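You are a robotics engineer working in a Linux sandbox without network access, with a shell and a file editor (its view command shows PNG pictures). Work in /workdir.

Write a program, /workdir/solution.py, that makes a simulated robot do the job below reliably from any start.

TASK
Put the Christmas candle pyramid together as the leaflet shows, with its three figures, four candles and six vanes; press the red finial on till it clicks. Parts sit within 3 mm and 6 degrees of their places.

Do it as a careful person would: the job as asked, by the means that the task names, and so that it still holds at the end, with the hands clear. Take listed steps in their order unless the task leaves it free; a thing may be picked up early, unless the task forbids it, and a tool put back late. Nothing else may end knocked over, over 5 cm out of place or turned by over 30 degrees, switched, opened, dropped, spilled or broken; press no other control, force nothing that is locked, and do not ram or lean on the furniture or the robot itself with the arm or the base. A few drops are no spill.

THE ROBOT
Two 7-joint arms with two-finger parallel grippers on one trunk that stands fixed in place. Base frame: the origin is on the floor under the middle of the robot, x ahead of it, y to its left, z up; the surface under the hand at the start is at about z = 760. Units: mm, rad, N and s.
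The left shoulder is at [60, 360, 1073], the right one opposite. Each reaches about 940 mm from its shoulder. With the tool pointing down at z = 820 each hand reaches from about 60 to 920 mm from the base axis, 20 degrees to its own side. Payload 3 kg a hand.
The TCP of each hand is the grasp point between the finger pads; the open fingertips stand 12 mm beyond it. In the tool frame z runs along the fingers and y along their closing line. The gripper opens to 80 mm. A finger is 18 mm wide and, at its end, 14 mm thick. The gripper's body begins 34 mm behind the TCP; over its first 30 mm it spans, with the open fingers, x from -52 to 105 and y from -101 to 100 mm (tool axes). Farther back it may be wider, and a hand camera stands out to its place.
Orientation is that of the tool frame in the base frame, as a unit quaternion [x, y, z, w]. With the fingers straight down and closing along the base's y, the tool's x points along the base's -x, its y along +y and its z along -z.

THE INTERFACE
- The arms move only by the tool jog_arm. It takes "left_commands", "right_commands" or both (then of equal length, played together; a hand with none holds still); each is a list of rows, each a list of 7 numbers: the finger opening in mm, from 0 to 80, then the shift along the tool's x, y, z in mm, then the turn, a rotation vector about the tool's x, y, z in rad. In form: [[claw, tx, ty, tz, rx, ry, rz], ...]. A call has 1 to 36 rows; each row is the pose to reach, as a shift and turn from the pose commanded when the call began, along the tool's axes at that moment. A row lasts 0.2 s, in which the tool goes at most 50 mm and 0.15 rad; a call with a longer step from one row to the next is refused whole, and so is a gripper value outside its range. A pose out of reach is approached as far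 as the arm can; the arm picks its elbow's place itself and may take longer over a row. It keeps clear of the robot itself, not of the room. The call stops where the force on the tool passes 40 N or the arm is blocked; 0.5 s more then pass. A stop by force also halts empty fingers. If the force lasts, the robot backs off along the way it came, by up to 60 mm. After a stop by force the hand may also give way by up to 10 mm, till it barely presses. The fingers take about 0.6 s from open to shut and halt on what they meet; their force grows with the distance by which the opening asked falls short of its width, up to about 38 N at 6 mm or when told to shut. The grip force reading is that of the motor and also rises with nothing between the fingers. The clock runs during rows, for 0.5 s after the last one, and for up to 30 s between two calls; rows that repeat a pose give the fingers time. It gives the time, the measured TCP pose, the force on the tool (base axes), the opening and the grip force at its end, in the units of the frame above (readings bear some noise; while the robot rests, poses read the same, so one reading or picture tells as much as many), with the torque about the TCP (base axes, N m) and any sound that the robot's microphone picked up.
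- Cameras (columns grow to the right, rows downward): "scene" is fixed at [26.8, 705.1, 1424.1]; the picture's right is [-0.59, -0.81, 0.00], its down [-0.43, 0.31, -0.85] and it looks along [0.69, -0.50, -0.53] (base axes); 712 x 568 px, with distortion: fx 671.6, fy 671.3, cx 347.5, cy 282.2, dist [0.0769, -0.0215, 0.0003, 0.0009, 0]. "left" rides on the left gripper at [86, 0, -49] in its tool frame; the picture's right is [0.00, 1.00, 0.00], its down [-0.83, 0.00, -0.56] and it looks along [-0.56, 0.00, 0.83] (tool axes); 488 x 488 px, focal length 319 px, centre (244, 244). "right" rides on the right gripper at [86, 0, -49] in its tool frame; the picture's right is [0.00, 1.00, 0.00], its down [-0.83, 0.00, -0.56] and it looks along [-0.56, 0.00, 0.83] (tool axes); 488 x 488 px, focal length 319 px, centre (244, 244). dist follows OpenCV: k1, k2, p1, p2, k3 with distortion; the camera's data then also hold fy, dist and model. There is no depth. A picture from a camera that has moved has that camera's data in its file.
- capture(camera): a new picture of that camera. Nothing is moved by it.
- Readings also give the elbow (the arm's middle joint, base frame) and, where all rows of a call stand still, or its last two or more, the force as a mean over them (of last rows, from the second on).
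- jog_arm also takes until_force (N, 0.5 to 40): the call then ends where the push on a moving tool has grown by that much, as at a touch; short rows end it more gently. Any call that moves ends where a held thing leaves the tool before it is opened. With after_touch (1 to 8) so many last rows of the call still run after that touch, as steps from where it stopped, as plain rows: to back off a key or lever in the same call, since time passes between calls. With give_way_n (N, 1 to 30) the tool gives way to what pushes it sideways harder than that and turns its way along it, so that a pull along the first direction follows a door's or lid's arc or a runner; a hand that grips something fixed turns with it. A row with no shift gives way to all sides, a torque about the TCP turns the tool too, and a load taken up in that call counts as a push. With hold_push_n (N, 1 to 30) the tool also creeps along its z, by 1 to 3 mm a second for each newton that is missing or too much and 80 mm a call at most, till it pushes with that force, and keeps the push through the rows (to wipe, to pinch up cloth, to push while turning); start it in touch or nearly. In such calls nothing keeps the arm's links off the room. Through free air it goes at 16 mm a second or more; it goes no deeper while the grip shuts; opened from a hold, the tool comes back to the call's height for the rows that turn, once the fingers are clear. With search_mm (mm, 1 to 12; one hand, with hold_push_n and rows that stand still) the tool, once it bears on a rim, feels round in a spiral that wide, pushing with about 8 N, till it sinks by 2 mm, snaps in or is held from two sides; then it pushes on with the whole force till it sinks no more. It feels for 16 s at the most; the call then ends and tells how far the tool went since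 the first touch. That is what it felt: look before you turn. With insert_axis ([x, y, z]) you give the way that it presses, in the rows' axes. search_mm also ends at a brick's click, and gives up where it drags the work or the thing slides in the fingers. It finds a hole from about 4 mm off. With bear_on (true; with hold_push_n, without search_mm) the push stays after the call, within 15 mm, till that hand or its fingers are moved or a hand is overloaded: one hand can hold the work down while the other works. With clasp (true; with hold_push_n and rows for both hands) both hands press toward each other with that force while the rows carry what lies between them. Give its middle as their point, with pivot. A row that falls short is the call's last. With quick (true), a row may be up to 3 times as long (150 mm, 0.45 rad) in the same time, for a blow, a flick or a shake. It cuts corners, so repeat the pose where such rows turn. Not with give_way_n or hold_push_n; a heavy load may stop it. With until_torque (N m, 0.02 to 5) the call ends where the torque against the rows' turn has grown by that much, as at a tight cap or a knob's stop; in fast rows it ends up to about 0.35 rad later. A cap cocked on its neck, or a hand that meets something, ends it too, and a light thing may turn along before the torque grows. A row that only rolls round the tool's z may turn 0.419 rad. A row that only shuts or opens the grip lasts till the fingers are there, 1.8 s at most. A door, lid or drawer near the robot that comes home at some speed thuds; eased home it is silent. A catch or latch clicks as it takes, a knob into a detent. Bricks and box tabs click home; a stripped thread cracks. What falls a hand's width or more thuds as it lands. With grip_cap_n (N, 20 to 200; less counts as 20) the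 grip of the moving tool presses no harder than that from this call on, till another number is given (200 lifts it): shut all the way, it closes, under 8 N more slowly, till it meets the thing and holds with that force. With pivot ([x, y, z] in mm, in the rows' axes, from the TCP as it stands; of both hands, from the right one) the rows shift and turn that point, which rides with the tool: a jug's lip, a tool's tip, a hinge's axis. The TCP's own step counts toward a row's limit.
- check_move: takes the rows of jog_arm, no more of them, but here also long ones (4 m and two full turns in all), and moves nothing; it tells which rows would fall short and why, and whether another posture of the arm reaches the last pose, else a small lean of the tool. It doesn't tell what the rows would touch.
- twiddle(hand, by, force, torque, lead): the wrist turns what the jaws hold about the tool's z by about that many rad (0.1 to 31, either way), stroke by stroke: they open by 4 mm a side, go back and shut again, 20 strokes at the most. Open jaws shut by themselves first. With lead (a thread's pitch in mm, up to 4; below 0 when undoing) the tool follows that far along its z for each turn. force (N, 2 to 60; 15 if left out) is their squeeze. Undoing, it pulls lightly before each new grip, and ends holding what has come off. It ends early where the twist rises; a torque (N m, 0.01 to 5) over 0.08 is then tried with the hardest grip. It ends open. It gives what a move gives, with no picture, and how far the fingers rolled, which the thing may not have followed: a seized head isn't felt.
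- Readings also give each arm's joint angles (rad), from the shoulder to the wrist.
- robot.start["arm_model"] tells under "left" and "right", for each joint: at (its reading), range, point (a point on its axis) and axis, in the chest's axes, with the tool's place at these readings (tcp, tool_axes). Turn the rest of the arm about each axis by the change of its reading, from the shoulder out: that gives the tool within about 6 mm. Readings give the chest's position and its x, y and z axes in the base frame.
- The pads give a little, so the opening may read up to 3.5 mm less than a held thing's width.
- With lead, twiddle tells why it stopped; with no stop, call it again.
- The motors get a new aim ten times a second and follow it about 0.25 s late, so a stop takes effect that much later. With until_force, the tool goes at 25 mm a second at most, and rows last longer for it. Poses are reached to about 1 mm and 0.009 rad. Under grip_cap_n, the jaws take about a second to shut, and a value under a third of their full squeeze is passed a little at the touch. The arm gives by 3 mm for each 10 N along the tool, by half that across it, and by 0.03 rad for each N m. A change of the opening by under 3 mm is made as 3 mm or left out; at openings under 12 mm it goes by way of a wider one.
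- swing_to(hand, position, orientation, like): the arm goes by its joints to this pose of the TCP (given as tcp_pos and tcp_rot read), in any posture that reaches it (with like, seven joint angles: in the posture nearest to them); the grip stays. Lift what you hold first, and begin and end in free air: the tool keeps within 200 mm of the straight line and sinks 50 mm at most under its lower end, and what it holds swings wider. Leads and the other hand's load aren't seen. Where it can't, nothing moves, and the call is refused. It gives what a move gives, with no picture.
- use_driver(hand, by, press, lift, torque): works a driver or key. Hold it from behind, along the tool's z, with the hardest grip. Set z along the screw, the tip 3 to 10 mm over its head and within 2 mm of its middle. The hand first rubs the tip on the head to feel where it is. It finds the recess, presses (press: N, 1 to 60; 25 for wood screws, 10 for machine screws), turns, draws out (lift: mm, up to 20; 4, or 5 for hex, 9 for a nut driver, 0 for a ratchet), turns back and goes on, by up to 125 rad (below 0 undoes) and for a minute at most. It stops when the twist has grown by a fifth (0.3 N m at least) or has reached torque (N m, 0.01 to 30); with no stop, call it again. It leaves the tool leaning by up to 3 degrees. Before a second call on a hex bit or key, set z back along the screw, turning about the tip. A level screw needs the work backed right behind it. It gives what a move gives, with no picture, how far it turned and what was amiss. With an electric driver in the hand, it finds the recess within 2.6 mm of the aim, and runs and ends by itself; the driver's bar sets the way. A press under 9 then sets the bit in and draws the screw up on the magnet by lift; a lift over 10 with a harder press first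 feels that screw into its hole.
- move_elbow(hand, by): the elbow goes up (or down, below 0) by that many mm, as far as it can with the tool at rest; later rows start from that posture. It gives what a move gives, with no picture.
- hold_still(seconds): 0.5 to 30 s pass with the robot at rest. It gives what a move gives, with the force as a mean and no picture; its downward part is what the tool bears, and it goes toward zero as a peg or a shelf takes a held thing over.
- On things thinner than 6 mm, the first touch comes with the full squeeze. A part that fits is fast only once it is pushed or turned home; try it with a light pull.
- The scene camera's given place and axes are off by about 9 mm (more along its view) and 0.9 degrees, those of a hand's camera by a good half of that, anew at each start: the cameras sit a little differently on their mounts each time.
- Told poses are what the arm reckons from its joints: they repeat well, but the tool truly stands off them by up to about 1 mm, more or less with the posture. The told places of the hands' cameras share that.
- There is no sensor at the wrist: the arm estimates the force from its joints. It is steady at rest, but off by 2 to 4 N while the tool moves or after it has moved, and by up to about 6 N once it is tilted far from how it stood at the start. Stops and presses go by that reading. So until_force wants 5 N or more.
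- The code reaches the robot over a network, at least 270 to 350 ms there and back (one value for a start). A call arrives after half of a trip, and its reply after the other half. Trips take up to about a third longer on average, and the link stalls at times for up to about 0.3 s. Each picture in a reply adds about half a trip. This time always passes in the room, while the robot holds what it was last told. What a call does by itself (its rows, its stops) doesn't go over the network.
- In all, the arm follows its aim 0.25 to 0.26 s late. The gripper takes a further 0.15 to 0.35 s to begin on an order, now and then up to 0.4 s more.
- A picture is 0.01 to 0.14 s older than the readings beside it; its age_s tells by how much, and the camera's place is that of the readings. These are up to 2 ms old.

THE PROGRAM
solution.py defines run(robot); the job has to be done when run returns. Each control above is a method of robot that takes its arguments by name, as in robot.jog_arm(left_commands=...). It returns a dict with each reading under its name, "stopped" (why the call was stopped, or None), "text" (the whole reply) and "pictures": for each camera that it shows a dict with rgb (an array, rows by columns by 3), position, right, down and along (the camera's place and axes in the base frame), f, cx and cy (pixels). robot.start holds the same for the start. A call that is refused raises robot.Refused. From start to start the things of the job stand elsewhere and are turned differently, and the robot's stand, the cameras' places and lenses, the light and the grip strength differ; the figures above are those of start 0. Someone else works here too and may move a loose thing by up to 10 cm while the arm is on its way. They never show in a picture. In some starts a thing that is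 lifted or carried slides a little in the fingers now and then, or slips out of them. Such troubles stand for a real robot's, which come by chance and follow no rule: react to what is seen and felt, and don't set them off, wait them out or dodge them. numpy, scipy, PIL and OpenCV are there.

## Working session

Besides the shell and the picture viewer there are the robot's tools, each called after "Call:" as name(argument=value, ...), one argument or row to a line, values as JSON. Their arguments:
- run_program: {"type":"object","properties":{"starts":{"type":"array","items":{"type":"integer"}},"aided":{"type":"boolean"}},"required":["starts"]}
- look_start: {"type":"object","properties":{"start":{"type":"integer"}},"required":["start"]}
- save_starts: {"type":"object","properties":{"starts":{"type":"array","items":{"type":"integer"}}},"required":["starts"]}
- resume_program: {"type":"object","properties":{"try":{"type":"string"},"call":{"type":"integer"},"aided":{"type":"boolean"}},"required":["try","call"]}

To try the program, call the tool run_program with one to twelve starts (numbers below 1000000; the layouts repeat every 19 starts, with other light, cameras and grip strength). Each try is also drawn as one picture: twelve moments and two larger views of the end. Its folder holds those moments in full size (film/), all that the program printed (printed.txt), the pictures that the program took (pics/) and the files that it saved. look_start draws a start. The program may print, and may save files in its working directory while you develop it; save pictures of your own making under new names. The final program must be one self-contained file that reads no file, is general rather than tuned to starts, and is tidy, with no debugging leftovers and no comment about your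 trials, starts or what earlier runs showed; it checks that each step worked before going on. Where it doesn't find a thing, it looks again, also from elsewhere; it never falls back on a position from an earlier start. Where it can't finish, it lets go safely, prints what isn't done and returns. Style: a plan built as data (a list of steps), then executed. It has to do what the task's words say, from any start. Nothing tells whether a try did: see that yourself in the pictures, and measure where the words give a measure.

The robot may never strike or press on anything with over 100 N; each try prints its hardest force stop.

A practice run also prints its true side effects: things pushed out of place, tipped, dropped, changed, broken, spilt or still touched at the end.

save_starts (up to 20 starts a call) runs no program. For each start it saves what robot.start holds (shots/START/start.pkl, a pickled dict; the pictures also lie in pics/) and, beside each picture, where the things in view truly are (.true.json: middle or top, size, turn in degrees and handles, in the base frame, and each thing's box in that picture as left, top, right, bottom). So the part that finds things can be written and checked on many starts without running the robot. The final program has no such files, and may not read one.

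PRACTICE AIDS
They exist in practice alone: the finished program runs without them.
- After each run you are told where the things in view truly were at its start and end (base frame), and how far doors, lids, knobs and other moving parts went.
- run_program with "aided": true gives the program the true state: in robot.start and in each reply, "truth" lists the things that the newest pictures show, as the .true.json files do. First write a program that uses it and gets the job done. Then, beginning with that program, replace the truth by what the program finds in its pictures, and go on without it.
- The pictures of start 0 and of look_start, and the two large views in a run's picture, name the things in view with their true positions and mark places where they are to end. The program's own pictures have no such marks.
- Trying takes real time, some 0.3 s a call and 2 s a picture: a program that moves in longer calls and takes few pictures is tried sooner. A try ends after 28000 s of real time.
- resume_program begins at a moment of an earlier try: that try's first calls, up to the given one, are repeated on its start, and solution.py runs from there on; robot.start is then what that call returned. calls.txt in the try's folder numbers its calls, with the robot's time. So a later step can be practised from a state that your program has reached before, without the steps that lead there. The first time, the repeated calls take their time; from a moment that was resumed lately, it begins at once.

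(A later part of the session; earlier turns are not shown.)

View /workdir/tmp/a.png

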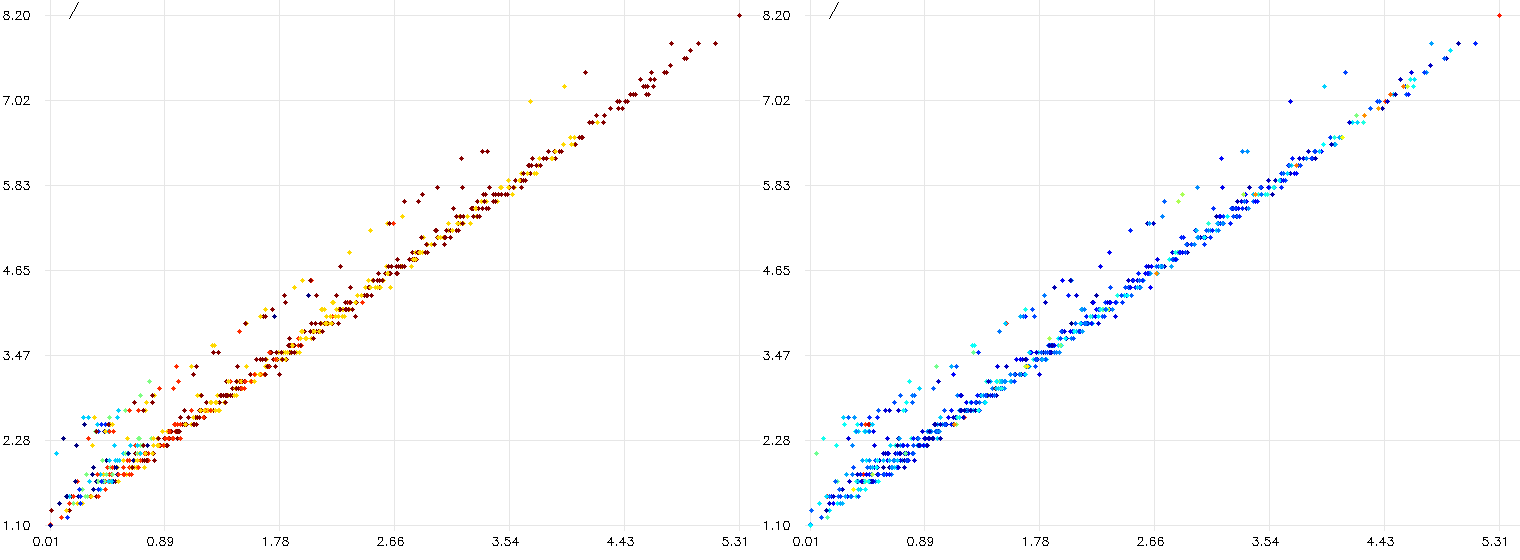

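```bash
cd /workdir && wc -l src/*.py && cat build.sh && cat src/e_arm.py
```

```text
   207 src/a_geom.py
   165 src/b_fit.py
    37 src/base0.py
   183 src/c_parts.py
   208 src/d_find.py
    23 src/e1.py
    46 src/e2.py
   232 src/e_arm.py
   266 src/f_room.py
   164 src/g_survey.py
   401 src/h_plan.py
   260 src/i_work.py
   266 src/j_job.py
    38 src/kin.py
   187 src/z_dev.py
  2683 total
#!/bin/bash
# usage: build.sh [final]
cd /workdir
cat src/a_geom.py src/b_fit.py src/c_parts.py src/d_find.py src/e_arm.py src/f_room.py $(ls src/g_*.py src/h_*.py src/i_*.py src/j_*.py 2>/dev/null) > eng.py
if [ "$1" = final ]; then cp eng.py solution.py; else cat eng.py src/z_dev.py > solution.py; fi
# ---------------------------------------------------------------- an arm: its joints, its hand and its camera

SHOULDER = np.array([60.0, -360.0, 1073.0])
LOWEST = np.array([-2.862, -1.728, -2.862, 0.105, -2.862, -0.576, -3.648])
HIGHEST = np.array([2.862, 1.728, 2.862, 3.037, 2.862, 3.124, 2.077])
STRETCHED = 719.0
DOWN = turn('y', 180)
CAMERA = shift(86, 0, -49) @ turn('y', -34.17) @ turn('z', 90)


def mirror(side):
    """The left arm is reckoned as the mirror image of the right one."""
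    return np.array([1, -1 if side == 'left' else 1, 1, 1.0])


def links(side, joints):
    """The tool's pose at these joint angles, and balls round the arm (their centres and radii)."""
    q, flip = np.degrees(joints), mirror(side)
    elbow = shift(*SHOULDER) @ turn('z', q[0]) @ turn('y', q[1]) @ turn('z', q[2]) @ shift(82.5, 0, 316)
    wrist = elbow @ turn('y', q[3]) @ shift(-82.5, 0, 384) @ turn('z', q[4])
    flange = wrist @ turn('y', q[5]) @ shift(-88)
    balls = [(elbow, (0, -35, 0), 75), (elbow, (0, 35, 0), 75), (wrist, (0, 0, -290), 65), (wrist, (0, 0, -200), 70),
             (wrist, (0, -55, -110), 55), (wrist, (0, 55, -110), 55), (wrist, (0, -65, 0), 62), (wrist, (0, 65, 0), 62),
             (wrist, (0, 0, 0), 62), (flange, (30, 0, 0), 55), (flange, (0, 0, -15), 55), (flange, (0, 0, 35), 50)]
    centres = np.array([apply(pose, point) for pose, point, _ in balls]) * flip[:3]
    return (flange @ shift(0, 0, 207) @ turn('z', q[6])) * np.outer(flip, flip), centres, np.array([b[2] for b in balls])


def within_reach(side, tools):
    """A first, rough check of many tool poses at once."""
    flange = tools[:, :3, 3] - 207 * tools[:, :3, 2] - SHOULDER * mirror(side)[:3]
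    along = (flange * tools[:, :3, 2]).sum(1)
    return np.hypot(along, np.sqrt((flange ** 2).sum(1) - along ** 2) - 88) < STRETCHED - 5


def postures(side, tools, near=None, samples=72):
    """For each tool pose the easiest joint angles, or those nearest to the given ones, and their cost (inf if none)."""
    if np.size(tools) > 16 * 1000:
        return tuple(map(np.concatenate, zip(*(postures(side, half, near, samples) for half in np.array_split(tools, 2)))))
    tools = np.reshape(tools, (-1, 1, 4, 4)) * np.outer(mirror(side), mirror(side))
    rolls = np.linspace(LOWEST[6], HIGHEST[6], samples) if near is None else near[6] + np.linspace(-0.9, 0.9, 121)
    q7, branch = np.tile(rolls, 2), np.repeat([1.0, -1.0], len(rolls))

    def mix(angle, a, b):
        return np.cos(angle)[..., None] * a + np.sin(angle)[..., None] * b

    def dot(a, b):
        return (a * b).sum(-1)

    x7, y7, z6, tcp = (tools[..., :3, k] for k in range(4))
    x6, y6 = mix(q7, x7, -y7), mix(q7, y7, x7)
    wrist = tcp - 207 * z6 + 88 * x6 - SHOULDER
    span, upper, lower = np.linalg.norm(wrist, axis=-1), np.hypot(82.5, 316), np.hypot(82.5, 384)
    with np.errstate(invalid='ignore', divide='ignore'):
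        q4 = (np.arccos((span ** 2 - upper ** 2 - lower ** 2) / (2 * upper * lower))
              + np.arctan2(82.5, 316) + np.arctan2(82.5, 384))
        across, onward = -82.5 + 82.5 * np.cos(q4) - 316 * np.sin(q4), 384 + 82.5 * np.sin(q4) + 316 * np.cos(q4)
        a, b = dot(wrist, z6), -dot(wrist, x6)
        q6 = np.arctan2(b, a) + branch * np.arccos(onward / np.hypot(a, b))
        z4 = mix(q6, z6, -x6)
        x4 = (wrist - onward[..., None] * z4) / across[..., None]
        y4, x3, z3 = np.cross(z4, x4), mix(q4, x4, z4), mix(q4, z4, -x4)
        q1, q2 = np.arctan2(z3[..., 1], z3[..., 0]), np.arccos(np.clip(z3[..., 2], -1, 1))
        q3, back = np.arctan2(y4[..., 2], -x3[..., 2]), np.abs(q1) > np.pi / 2
        joints = np.stack([q1 - back * np.pi * np.sign(q1), np.where(back, -q2, q2), q3 - back * np.pi * np.sign(q3), q4,
                           np.arctan2(-dot(y6, x4), dot(y6, y4)), q6, q7 + 0 * q6], -1)
        spare = np.minimum(joints - LOWEST, HIGHEST - joints)
        elbow = SHOULDER + 316 * z3 + 82.5 * x3
        cost = ((0.12 / spare).sum(-1) + 12 / (STRETCHED - span) + 0.25 * joints[..., 2] ** 2
                + np.maximum(1150 - elbow[..., 2], 0) / 150 + np.maximum(elbow[..., 1] + 260, 0) / 80)
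        cost = np.where((spare > 0.1).all(-1) & (span < STRETCHED - 5), cost, np.inf)
    rank = cost if near is None else np.where(np.isfinite(cost), 30 * ((joints - near) ** 2).sum(-1) + cost, np.inf)
    rows, best = np.arange(len(cost)), rank.argmin(1)
    return joints[rows, best], cost[rows, best]


def finger():
    """A finger whose pad's face lies at y = 0; only the edges of its tip are matched with pictures."""
    tip = np.vstack([rectangle(17.7, 34.2, 3.9)[:14] + (0, -5.1), [(-8.85, -5.1), (8.85, -5.1)]])
    pad = prism(tip, -14.1, 0).at(turn('x', 90))
    shank = [(x, y, z) for x in (-10.5, 10.5) for y, z in ((5, -5), (15, -5), (10, -22), (26, -22), (10, -35), (26, -35))]
    return Shape([], pad.solids + [shank]), prism(tip, -9.2, 0).at(turn('x', 90))


FINGER, PAD = finger()
PALM = Shape([], loft([at_height(rectangle(*size, 9), z)
                       for size, z in (((62, 196), -100), ((47, 204), -72), ((40, 202), -34))]).solids)
FITTINGS = Shape([], (box(-52, -20, -15, 15, -82, -43) + box(-30, 30, -88, 88, -160, -100)
                      + box(-13, 13, -13, 13, -13, 13).at(shift(91, 0, -65) @ turn('y', -34))
                      + lathe([(45, -170), (45, -100)], 16)).solids
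                 + [[(x, y, z + dz) for x, z in ((20, -94), (88, -68)) for dz in (-5, 5) for y in (-5, 5)]])
KNUCKLES = np.array([(x, y, z) for x, z in ((-20, -34), (20, -34), (-31, -100), (31, -100)) for y in (-100, -35, 35, 100)]
                    + [(-52, 0, -43), (-52, 0, -82), (109, 0, -68), (95, 0, -47), (-45, 0, -170), (45, 0, -170)], float)


def finger_poses(opening):
    return [turn('z', angle) @ shift(0, opening / 2) for angle in (0, 180)]


@functools.lru_cache(maxsize=None)
def hand_shape(opening):
    return FINGER.copies(finger_poses(opening)) + PALM + FITTINGS


@functools.lru_cache(maxsize=None)
def hand_points(opening, coarse=False):
    """Points over the hand, and the distance that each has to keep from things."""
    fingers = np.vstack([apply(pose, FINGER.skin(8 if coarse else 3.5)) for pose in finger_poses(opening)])
    palm = np.vstack([shape.skin(16 if coarse else 8) for shape in (PALM, FITTINGS)])
    return np.vstack([fingers, palm]), np.r_[np.where(fingers[:, 2] > -6, 0.6, 1.5), np.full(len(palm), 2.8)]


class Trouble(Exception):
    """A step did not go as it should."""


class Lost(Trouble):
    """A thing is not where it was thought to be."""

    def __init__(self, thing, how='is not where it was'):
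        super().__init__(f'the {thing.kind.name} {how}')
        self.thing = thing


class Arm:
    """One arm. What it holds has it as its parent.

    told is the tool's pose as the arm reckons it, and aim what it was last asked for in that reckoning. The true
    pose differs by a lasting bias and by the error that pictures have shown since the last swing."""

    def __init__(self, robot, side):
        self.robot, self.side = robot, side
        self.mount, self.bias, self.cast = Guess(CAMERA), Guess(np.eye(4)), np.zeros(3)
        self.opening, self.held = 80.0, None
        self.note(robot.start, np.eye(4))
        self.aim, self.lag, self.offsets = self.told, np.eye(4), []

    @property
    def pose(self):
        return chained(self.chain)

    @property
    def error(self):
        return self.chain[0].pose @ inv(self.told)

    def reckoned(self, pose):
        return self.lag @ inv(self.error) @ pose @ inv(self.bias.pose)

    def note(self, reply, error):
        def read(name):
            return np.array(reply[f'{self.side}_{name}'], float)

        self.told = pose_of(Rotation.from_quat(read('tcp_rot')).as_matrix(), read('tcp_pos'))
        self.chain, self.reply = [Guess(error @ self.told), self.bias], reply
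        self.joints, self.force, self.width = read('joint angles'), read('force'), float(read('grip_width'))

    def call(self, control, **arguments):
        try:
            return getattr(self.robot, control)(**arguments)
        except self.robot.Refused as refusal:
            raise Trouble(f'{control} was refused: {refusal}') from refusal

    def jog(self, aims, yields=12, **options):
        """Runs through the aims, one a row; tells whether it was stopped, or fell short by more than it may yield."""
        for first in range(0, len(aims), 36):
            part = aims[first:first + 36]
            rows = [[float(self.opening)] + to_vector(inv(self.aim) @ aim).tolist() for aim in part]
            self.note(self.call('jog_arm', **{f'{self.side}_commands': rows}, **options), self.error)
            self.aim = part[-1]
            if self.reply['stopped'] or distance(self.aim, self.told) > yields:
                self.aim = self.told
                self.check_load()
                return True
        return False

    def check_load(self):
        if self.held and 'left the tool' in str(self.reply['stopped']):
            raise Lost(self.held)

    def go(self, *legs, opening=None, **options):
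        """Sets the opening, then goes straight along legs, each a pose and the mm a row; tells whether it was stopped."""
        aims = [self.aim] * (1 if opening in (None, self.opening) else 2)
        self.opening = self.opening if opening is None else opening
        for pose, step in legs:
            start = aims[-1]
            whole = to_vector(inv(start) @ self.reckoned(pose))
            count = int(max(np.linalg.norm(whole[:3]) / step, np.linalg.norm(whole[3:]) / min(0.12, step / 100))) + 1
            aims += [start @ from_vector(whole * k / count) for k in range(1, count + 1)]
        return self.jog(aims[1:], **options)

    def line(self, *legs, **options):
        """Goes along a way on which it should meet nothing."""
        if self.go(*legs, **options):
            raise Trouble(f'the {self.side} hand was stopped: {self.reply["stopped"]}')

    def swing_once(self, joints, pose):
        """Tells whether the arm took the order."""
        tool = pose @ inv(self.bias.pose)
        try:
            reply = self.call('swing_to', hand=self.side, position=tool[:3, 3].tolist(), like=joints.tolist(),
                              orientation=Rotation.from_matrix(tool[:3, :3]).as_quat().tolist())
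        except Trouble:
            return False
        self.note(reply, np.eye(4))
        self.aim, self.lag = tool if distance(tool, self.told) < 5 else self.told, np.eye(4)
        self.check_load()
        if self.aim is not tool or reply['stopped']:
            raise Trouble(f'the {self.side} arm did not arrive: {reply["stopped"]}')
        return True

    def swing(self, joints, pose):
        """Goes to a pose by the joints; where the arm refuses that, in stages and the last bit straight."""
        for _ in range(8):
            if self.swing_once(joints, pose):
                return
            rest = joints - self.joints
            stages = [(q, links(self.side, q)[0]) for q in self.joints + np.outer((0.85, 0.7, 0.5, 0.3), rest)]
            if np.abs(rest).max() < 0.3:
                return self.line((stages[2][1], 12), (pose, 12))
            if not any(self.swing_once(*stage) for stage in stages):
                break
        raise Trouble(f'the {self.side} arm refuses to swing')

    def picture(self):
        """Takes a picture, which also tells the tool's pose more finely than the readings do."""
        data, error = self.call('capture', camera=self.side)['pictures'][self.side], self.error
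        axes = Rotation.from_matrix(np.c_[data['right'], data['down'], data['along']]).as_matrix()
        camera = pose_of(axes, data['position'])
        self.offsets.append((inv(self.told @ CAMERA) @ camera)[2, 3])
        self.told = camera @ inv(CAMERA @ shift(0, 0, np.mean(self.offsets[:8])))
        self.chain[0].pose = error @ self.told
        return Picture(data, self.chain + [self.mount], cast=self.cast)
```

```bash
cd /workdir && cat src/f_room.py
```

```text
# ---------------------------------------------------------------- getting about without touching anything

MARGIN = 22.0
RANDOM = np.random.default_rng(0)
TABLE_TOP = box(530, 1500, -900, 900, TABLE - 60, TABLE)
BEYOND = box(1040, 1500, -900, 900, TABLE, TABLE + 320)
UNSEEN = box(530, 1500, -900, 900, TABLE, TABLE + 100) + box(810, 1500, -900, 900, TABLE, TABLE + 230)
VIEW_GRID = np.array(list(itertools.product(range(0, 360, 15), (10, 22, 34, 46, 58, 72), (135, 160, 190, 230, 280, 350, 450),
                                            (0, -35, 35, -75, 75, -125, 125, 180))), float)
VIEWS = np.array([turn('z', azimuth) @ turn('y', -elevation) @ shift(span) @ turn('y', -90) @ turn('z', roll - 90)
                  for azimuth, elevation, span, roll in VIEW_GRID])


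@functools.lru_cache(maxsize=None)
def ball(radius):
    rings = [at_height(circle(radius * np.cos(angle), 10), radius * np.sin(angle)) for angle in np.linspace(-1.3, 1.3, 6)]
    return Shape([], [np.vstack(rings)])


def arm_bodies(side, joints, tool, opening):
    """An arm as shapes and their poses."""
    _, centres, radii = links(side, joints)
    return [(hand_shape(round(opening)), tool)] + [(ball(radius), shift(*centre)) for centre, radius in zip(centres, radii)]


class Space:
    """Bodies to keep clear of, each a shape and its pose."""

    def __init__(self, bodies):
        self.bodies = [(shape._prepare(), pose) for shape, pose in bodies]
        poses = np.array([pose for _, pose in self.bodies])
        middles = np.einsum('bij,bj->bi', poses[:, :3], [np.r_[shape.middle, 1] for shape, _ in self.bodies])
        halves = np.einsum('bij,bj->bi', np.abs(poses[:, :3, :3]), [shape.high - shape.middle for shape, _ in self.bodies])
        self.low, self.high, self.backs = middles - halves, middles + halves, np.linalg.inv(poses)

    def gap(self, points, keep=0.0, reach=MARGIN + 8):
        """The least room between the bodies and balls of radius keep round the points, up to the reach."""
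        bound = reach + np.max(keep)
        near = ((self.low < points.max(0) + bound) & (self.high > points.min(0) - bound)).all(1)
        return min([reach] + [(self.bodies[k][0].gap(apply(self.backs[k], points), bound) - keep).min()
                              for k in np.flatnonzero(near)])

    def screen(self, tools, opening, margin):
        """A first, rough check of many tool poses at once: which may keep the margin?"""
        if len(tools) > 10000:
            return np.concatenate([self.screen(half, opening, margin) for half in np.array_split(tools, 2)])
        probes = np.vstack([KNUCKLES] + [(0, side * (opening / 2 + 8), 10) for side in (-1, 1) if opening])
        points = (tools[:, :3] @ np.c_[probes, np.ones(len(probes))].T).transpose(1, 0, 2)
        lows, highs, passed = points.min(2).T - margin, points.max(2).T + margin, np.ones(len(tools), bool)
        for (shape, _), back, low, high in zip(self.bodies, self.backs, self.low, self.high):
            near = passed & ((low < highs) & (high > lows)).all(1)
            gaps = shape.gap(apply(back, points[:, near].reshape(3, -1).T), margin)
            passed[near] = gaps.reshape(-1, len(probes)).min(1) >= margin
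        return passed

    def hand_gap(self, tool, opening, coarse=False, reach=MARGIN + 8):
        points, keep = hand_points(round(opening), coarse)
        return self.gap(apply(tool, points), keep, reach)

    def arm_gap(self, side, joints):
        return self.gap(*links(side, joints)[1:])

    def lets_pass(self, side, joints, opening, load=None, margin=MARGIN):
        """Is the arm in free air, with the points of its load in the tool's frame?"""
        tool, centres, radii = links(side, joints)
        return (self.gap(centres, radii, margin) > margin / 2 and self.hand_gap(tool, opening, True, margin) >= margin
                and (load is None or self.gap(apply(tool, load), 0.0, margin) >= margin))

    def hides(self, eye, points):
        hidden = np.zeros(len(points), bool)
        for (shape, _), back in zip(self.bodies, self.backs):
            hidden |= shape.hides(apply(back, eye), apply(back, points), 0.0)
        return hidden


def way_out(space, side, tool, joints, opening, load=None, least=0.0):
    """The end of a straight way from a tight place into free air, as the tool's pose and the joint angles."""
    back = unit((SHOULDER * mirror(side)[:3] - tool[:3, 3]) * (1, 1, 0))
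    headings = [-tool[:3, 2], UP, unit(UP + back), back, unit(UP - tool[:3, 2])]
    for heading in headings if load is None else [UP] + headings[2:] + headings[:1]:
        gone = 0.0
        while gone < 200:
            pose = shift(*gone * heading) @ tool
            gap = min(space.hand_gap(pose, opening), MARGIN + 8 if load is None else space.gap(apply(pose, load)))
            if gap < 0 < gone:
                break
            if gap > MARGIN + 4 and gone >= least:
                (after,), (cost,) = postures(side, pose, joints)
                if cost == np.inf or np.abs(after - joints).max() > 0.8:
                    break
                if space.lets_pass(side, after, opening, load):
                    return pose, after
            gone += np.clip(gap, 4, 12)
    return None


def stages(side, start, goal):
    """Cuts a swing into such as keep the tool near the straight line, which the arm then does as they are."""
    shares = np.linspace(0, 1, 9)[:, None]
    tcps = np.array([links(side, joints)[0][:3, 3] for joints in start + shares * (goal - start)])
    if (tcps[:, 2].min() > min(tcps[0, 2], tcps[-1, 2]) - 38
            and np.linalg.norm(tcps - tcps[0] - shares * (tcps[-1] - tcps[0]), axis=1).max() < 170):
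        return [goal]
    return stages(side, start, (start + goal) / 2) + stages(side, (start + goal) / 2, goal)


def route(space, side, start, goal, opening, load, margin):
    """Joint angles to swing through, in free air all the way; None if there are none."""

    def free(joints, room):
        x, _, z = links(side, joints)[0][:3, 3]
        return x > 300 and z > TABLE + 15 and space.lets_pass(side, joints, opening, load, room)

    @functools.lru_cache(maxsize=None)
    def clear(a, b):
        count = int(np.abs(nodes[b] - nodes[a]) @ (30, 30, 20, 20, 10, 12, 5)) + 2
        return all(free(nodes[a] + share * (nodes[b] - nodes[a]), margin)
                   for share in sorted(np.linspace(0, 1, count + 1)[1:-1], key=lambda share: (share * 7.3) % 1))

    def shortest():
        queue, reached = [(0.0, 0.0, (0,))], set()
        while queue:
            _, spent, path = heapq.heappop(queue)
            if path[-1] in reached or len(path) > 1 and not clear(*path[-2:]):
                continue
            if path[-1] == 1:
                return [joints for a, b in zip(path, path[1:]) for joints in stages(side, nodes[a], nodes[b])]
            reached.add(path[-1])
            for k in set(range(len(nodes))) - reached:
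                cost = spent + 1 + np.linalg.norm(nodes[k] - nodes[path[-1]])
                heapq.heappush(queue, (cost + (k != 1) + np.linalg.norm(nodes[k] - goal), cost, path + (k,)))
        return None

    nodes, offers = [start, goal], []
    moves = np.array([shift(-back, 0, up) for back, up in ((0, 70), (70, 0), (70, 110), (160, 40), (150, 190))])
    for joints in (start, goal, (start + goal) / 2):
        found, costs = postures(side, moves @ links(side, joints)[0], joints)
        offers += list(found[costs < np.inf])
    offers += list(postures(side, [shift(x, y * mirror(side)[1], z) @ DOWN for x, y, z in (
        (560, -380, 1100), (560, -100, 1120), (420, -250, 1050))])[0])
    for _ in range(3):
        nodes += list(itertools.islice((joints for joints in offers if free(joints, MARGIN)), 18))
        path = shortest()
        if path:
            return path
        pairs, shares = RANDOM.choice(nodes, (2, 200)), RANDOM.uniform(0, 1, (200, 7))
        offers = np.clip(pairs[0] + shares * (pairs[1] - pairs[0]) + RANDOM.normal(0, 0.15, (200, 7)), LOWEST + 0.2, HIGHEST - 0.25)
    return None


class Bench:
    """The two arms and the things that they know of."""

    def __init__(self, robot):
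        self.arms = [Arm(robot, 'left'), Arm(robot, 'right')]
        self.things, self.fixed = [], [TABLE_TOP, BEYOND, UNSEEN]

    def other(self, arm):
        return self.arms[arm is self.arms[0]]

    def all_of(self, kind):
        return [thing for thing in self.things if thing.kind is kind]

    def bodies(self, but=()):
        """What stands on the table, as shapes and their poses."""
        return [(shape, np.eye(4)) for shape in self.fixed] + [
            (thing.shape, thing.pose) for thing in self.things if thing.parent not in self.arms and thing not in but]

    def space(self, arm, but=()):
        """All that is in an arm's way, the other arm and its load included."""
        other = self.other(arm)
        load = [(other.held.shape, other.held.pose)] if other.held and other.held not in but else []
        return Space(self.bodies(but) + load + arm_bodies(other.side, other.joints, other.pose, other.width))

    def load(self, arm):
        return arm.held and apply(inv(arm.pose) @ arm.held.pose, arm.held.shape.skin(6))

    def clear_off(self, arm):
        """Brings a hand that is close to something into free air."""
        space, load = self.space(arm), self.load(arm)
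        if not space.lets_pass(arm.side, arm.joints, arm.width, load, MARGIN - 6):
            way = way_out(space, arm.side, arm.pose, arm.joints, arm.width, load)
            arm.line((way[0] if way else shift(*-15 * arm.pose[:3, 2] + 25 * UP) @ arm.pose, 5), until_force=14)

    def park(self, arm):
        tool = shift(500, -440 * mirror(arm.side)[1], 1080) @ DOWN
        if distance(tool, arm.pose) > 20:
            self.travel(arm, tool, postures(arm.side, tool)[0][0], insist=False)

    def travel(self, arm, tool, joints, insist=True):
        """Swings to a pose in free air; if it insists, the other arm makes room where that is needed."""
        self.clear_off(arm)
        space, load = self.space(arm), self.load(arm)
        path = space.lets_pass(arm.side, joints, arm.width, load, MARGIN - 4) and route(
            space, arm.side, arm.joints, joints, arm.width, load, MARGIN - 6)
        if path:
            for via in path[:-1]:
                arm.swing(via, links(arm.side, via)[0])
            arm.swing(joints, tool)
        elif insist:
            self.park(self.other(arm))
            self.travel(arm, tool, joints, insist=False)
        else:
            raise Trouble(f'the {arm.side} arm has no free way')

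    def look(self, arm):
        """Takes a picture and notes what is in it."""
        picture, other = arm.picture(), self.other(arm)
        picture.hands = [(FINGER, each.chain + [Guess(pose)]) for each in self.arms for pose in finger_poses(each.width)]
        picture.hands += [(PALM, arm.chain), (PALM, other.chain), (FITTINGS, other.chain)] + [
            (shape, [Guess(pose)]) for shape, pose in arm_bodies(other.side, other.joints, other.pose, other.width)[1:]
            if picture.inside(picture.project(pose[:3, 3]), -150)]
        picture.covers = [(thing.shape, thing.chain) for thing in self.things]
        return picture

    def watch(self, arm, points, span, earlier=(), keep_off=(), but=(), elevation=45.0):
        """Brings a camera to where it sees the points well, from about so far and from another side than earlier cameras.

        It stays clear of the bodies in keep_off as well; the things in but don't count as being in its sight's way."""
        points = np.reshape(points, (-1, 3))
        target = points.mean(0)
        cameras = np.r_[[arm.pose @ arm.mount.pose], shift(*target) @ VIEWS]
        rays = cameras[:, :3, 3] - target
        spans, rays = np.linalg.norm(rays, axis=1), unit(rays)
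        dislike = (3 * np.abs(np.log(spans / span)) + np.abs(np.degrees(np.arcsin(rays[:, 2])) - elevation) / 40
                   + np.maximum(0, 0.93 + (rays * cameras[:, :3, 2]).sum(1)) * 40
                   + sum(2.5 * (rays @ unit(camera[:3, 3] - target)) ** 4 for camera in earlier))
        space, sight = Space(self.space(arm).bodies + list(keep_off)), Space(
            self.space(arm, but).bodies[len(self.fixed):] + list(keep_off[:1]))
        tools = cameras @ inv(arm.mount.pose)
        order = np.flatnonzero(within_reach(arm.side, tools) & space.screen(tools, arm.width, MARGIN + 3))
        order = order[np.argsort(dislike[order])[:2000]]
        joints, effort = postures(arm.side, tools[order], samples=36)
        joints[order == 0], effort[order == 0] = arm.joints, 0.0

        @functools.lru_cache(maxsize=None)
        def blindness(k):
            if not space.lets_pass(arm.side, joints[k], arm.width, self.load(arm)):
                return np.inf
            camera, tool = cameras[order[k]], tools[order[k]]
            seen = apply(inv(camera), points)
            return 5 * np.mean(sight.hides(camera[:3, 3], points) | (np.abs(seen[:, :2]).max(1) > 0.72 * seen[:, 2])
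                               | hand_shape(round(arm.width)).hides(CAMERA[:3, 3], apply(inv(tool), points), 2))

        for laziness in (0.12, 0.5, 1.5):
            costs, found = dislike[order] + 0.5 * effort + laziness * np.linalg.norm(joints - arm.joints, axis=1), []
            for k in np.argsort(costs)[:400]:
                if costs[k] == np.inf or len(found) > 3 and costs[k] > min(found)[0]:
                    break
                if blindness(k) < np.inf:
                    found.append((costs[k] + blindness(k), k))
            for _, k in sorted(found)[:4]:
                if order[k] == 0:
                    return
                if route(self.space(arm), arm.side, arm.joints, joints[k], arm.width, self.load(arm), MARGIN - 6):
                    return self.travel(arm, tools[order[k]], joints[k], insist=False)
        raise Trouble(f'the {arm.side} camera finds no place to look from')

    def look_round(self, arm, points, span, count, but=(), elevation=50.0):
        pictures = []
        for _ in range(count):
            self.watch(arm, points, span, [picture.pose for picture in pictures], but=but, elevation=elevation)
            pictures.append(self.look(arm))
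        return pictures
```

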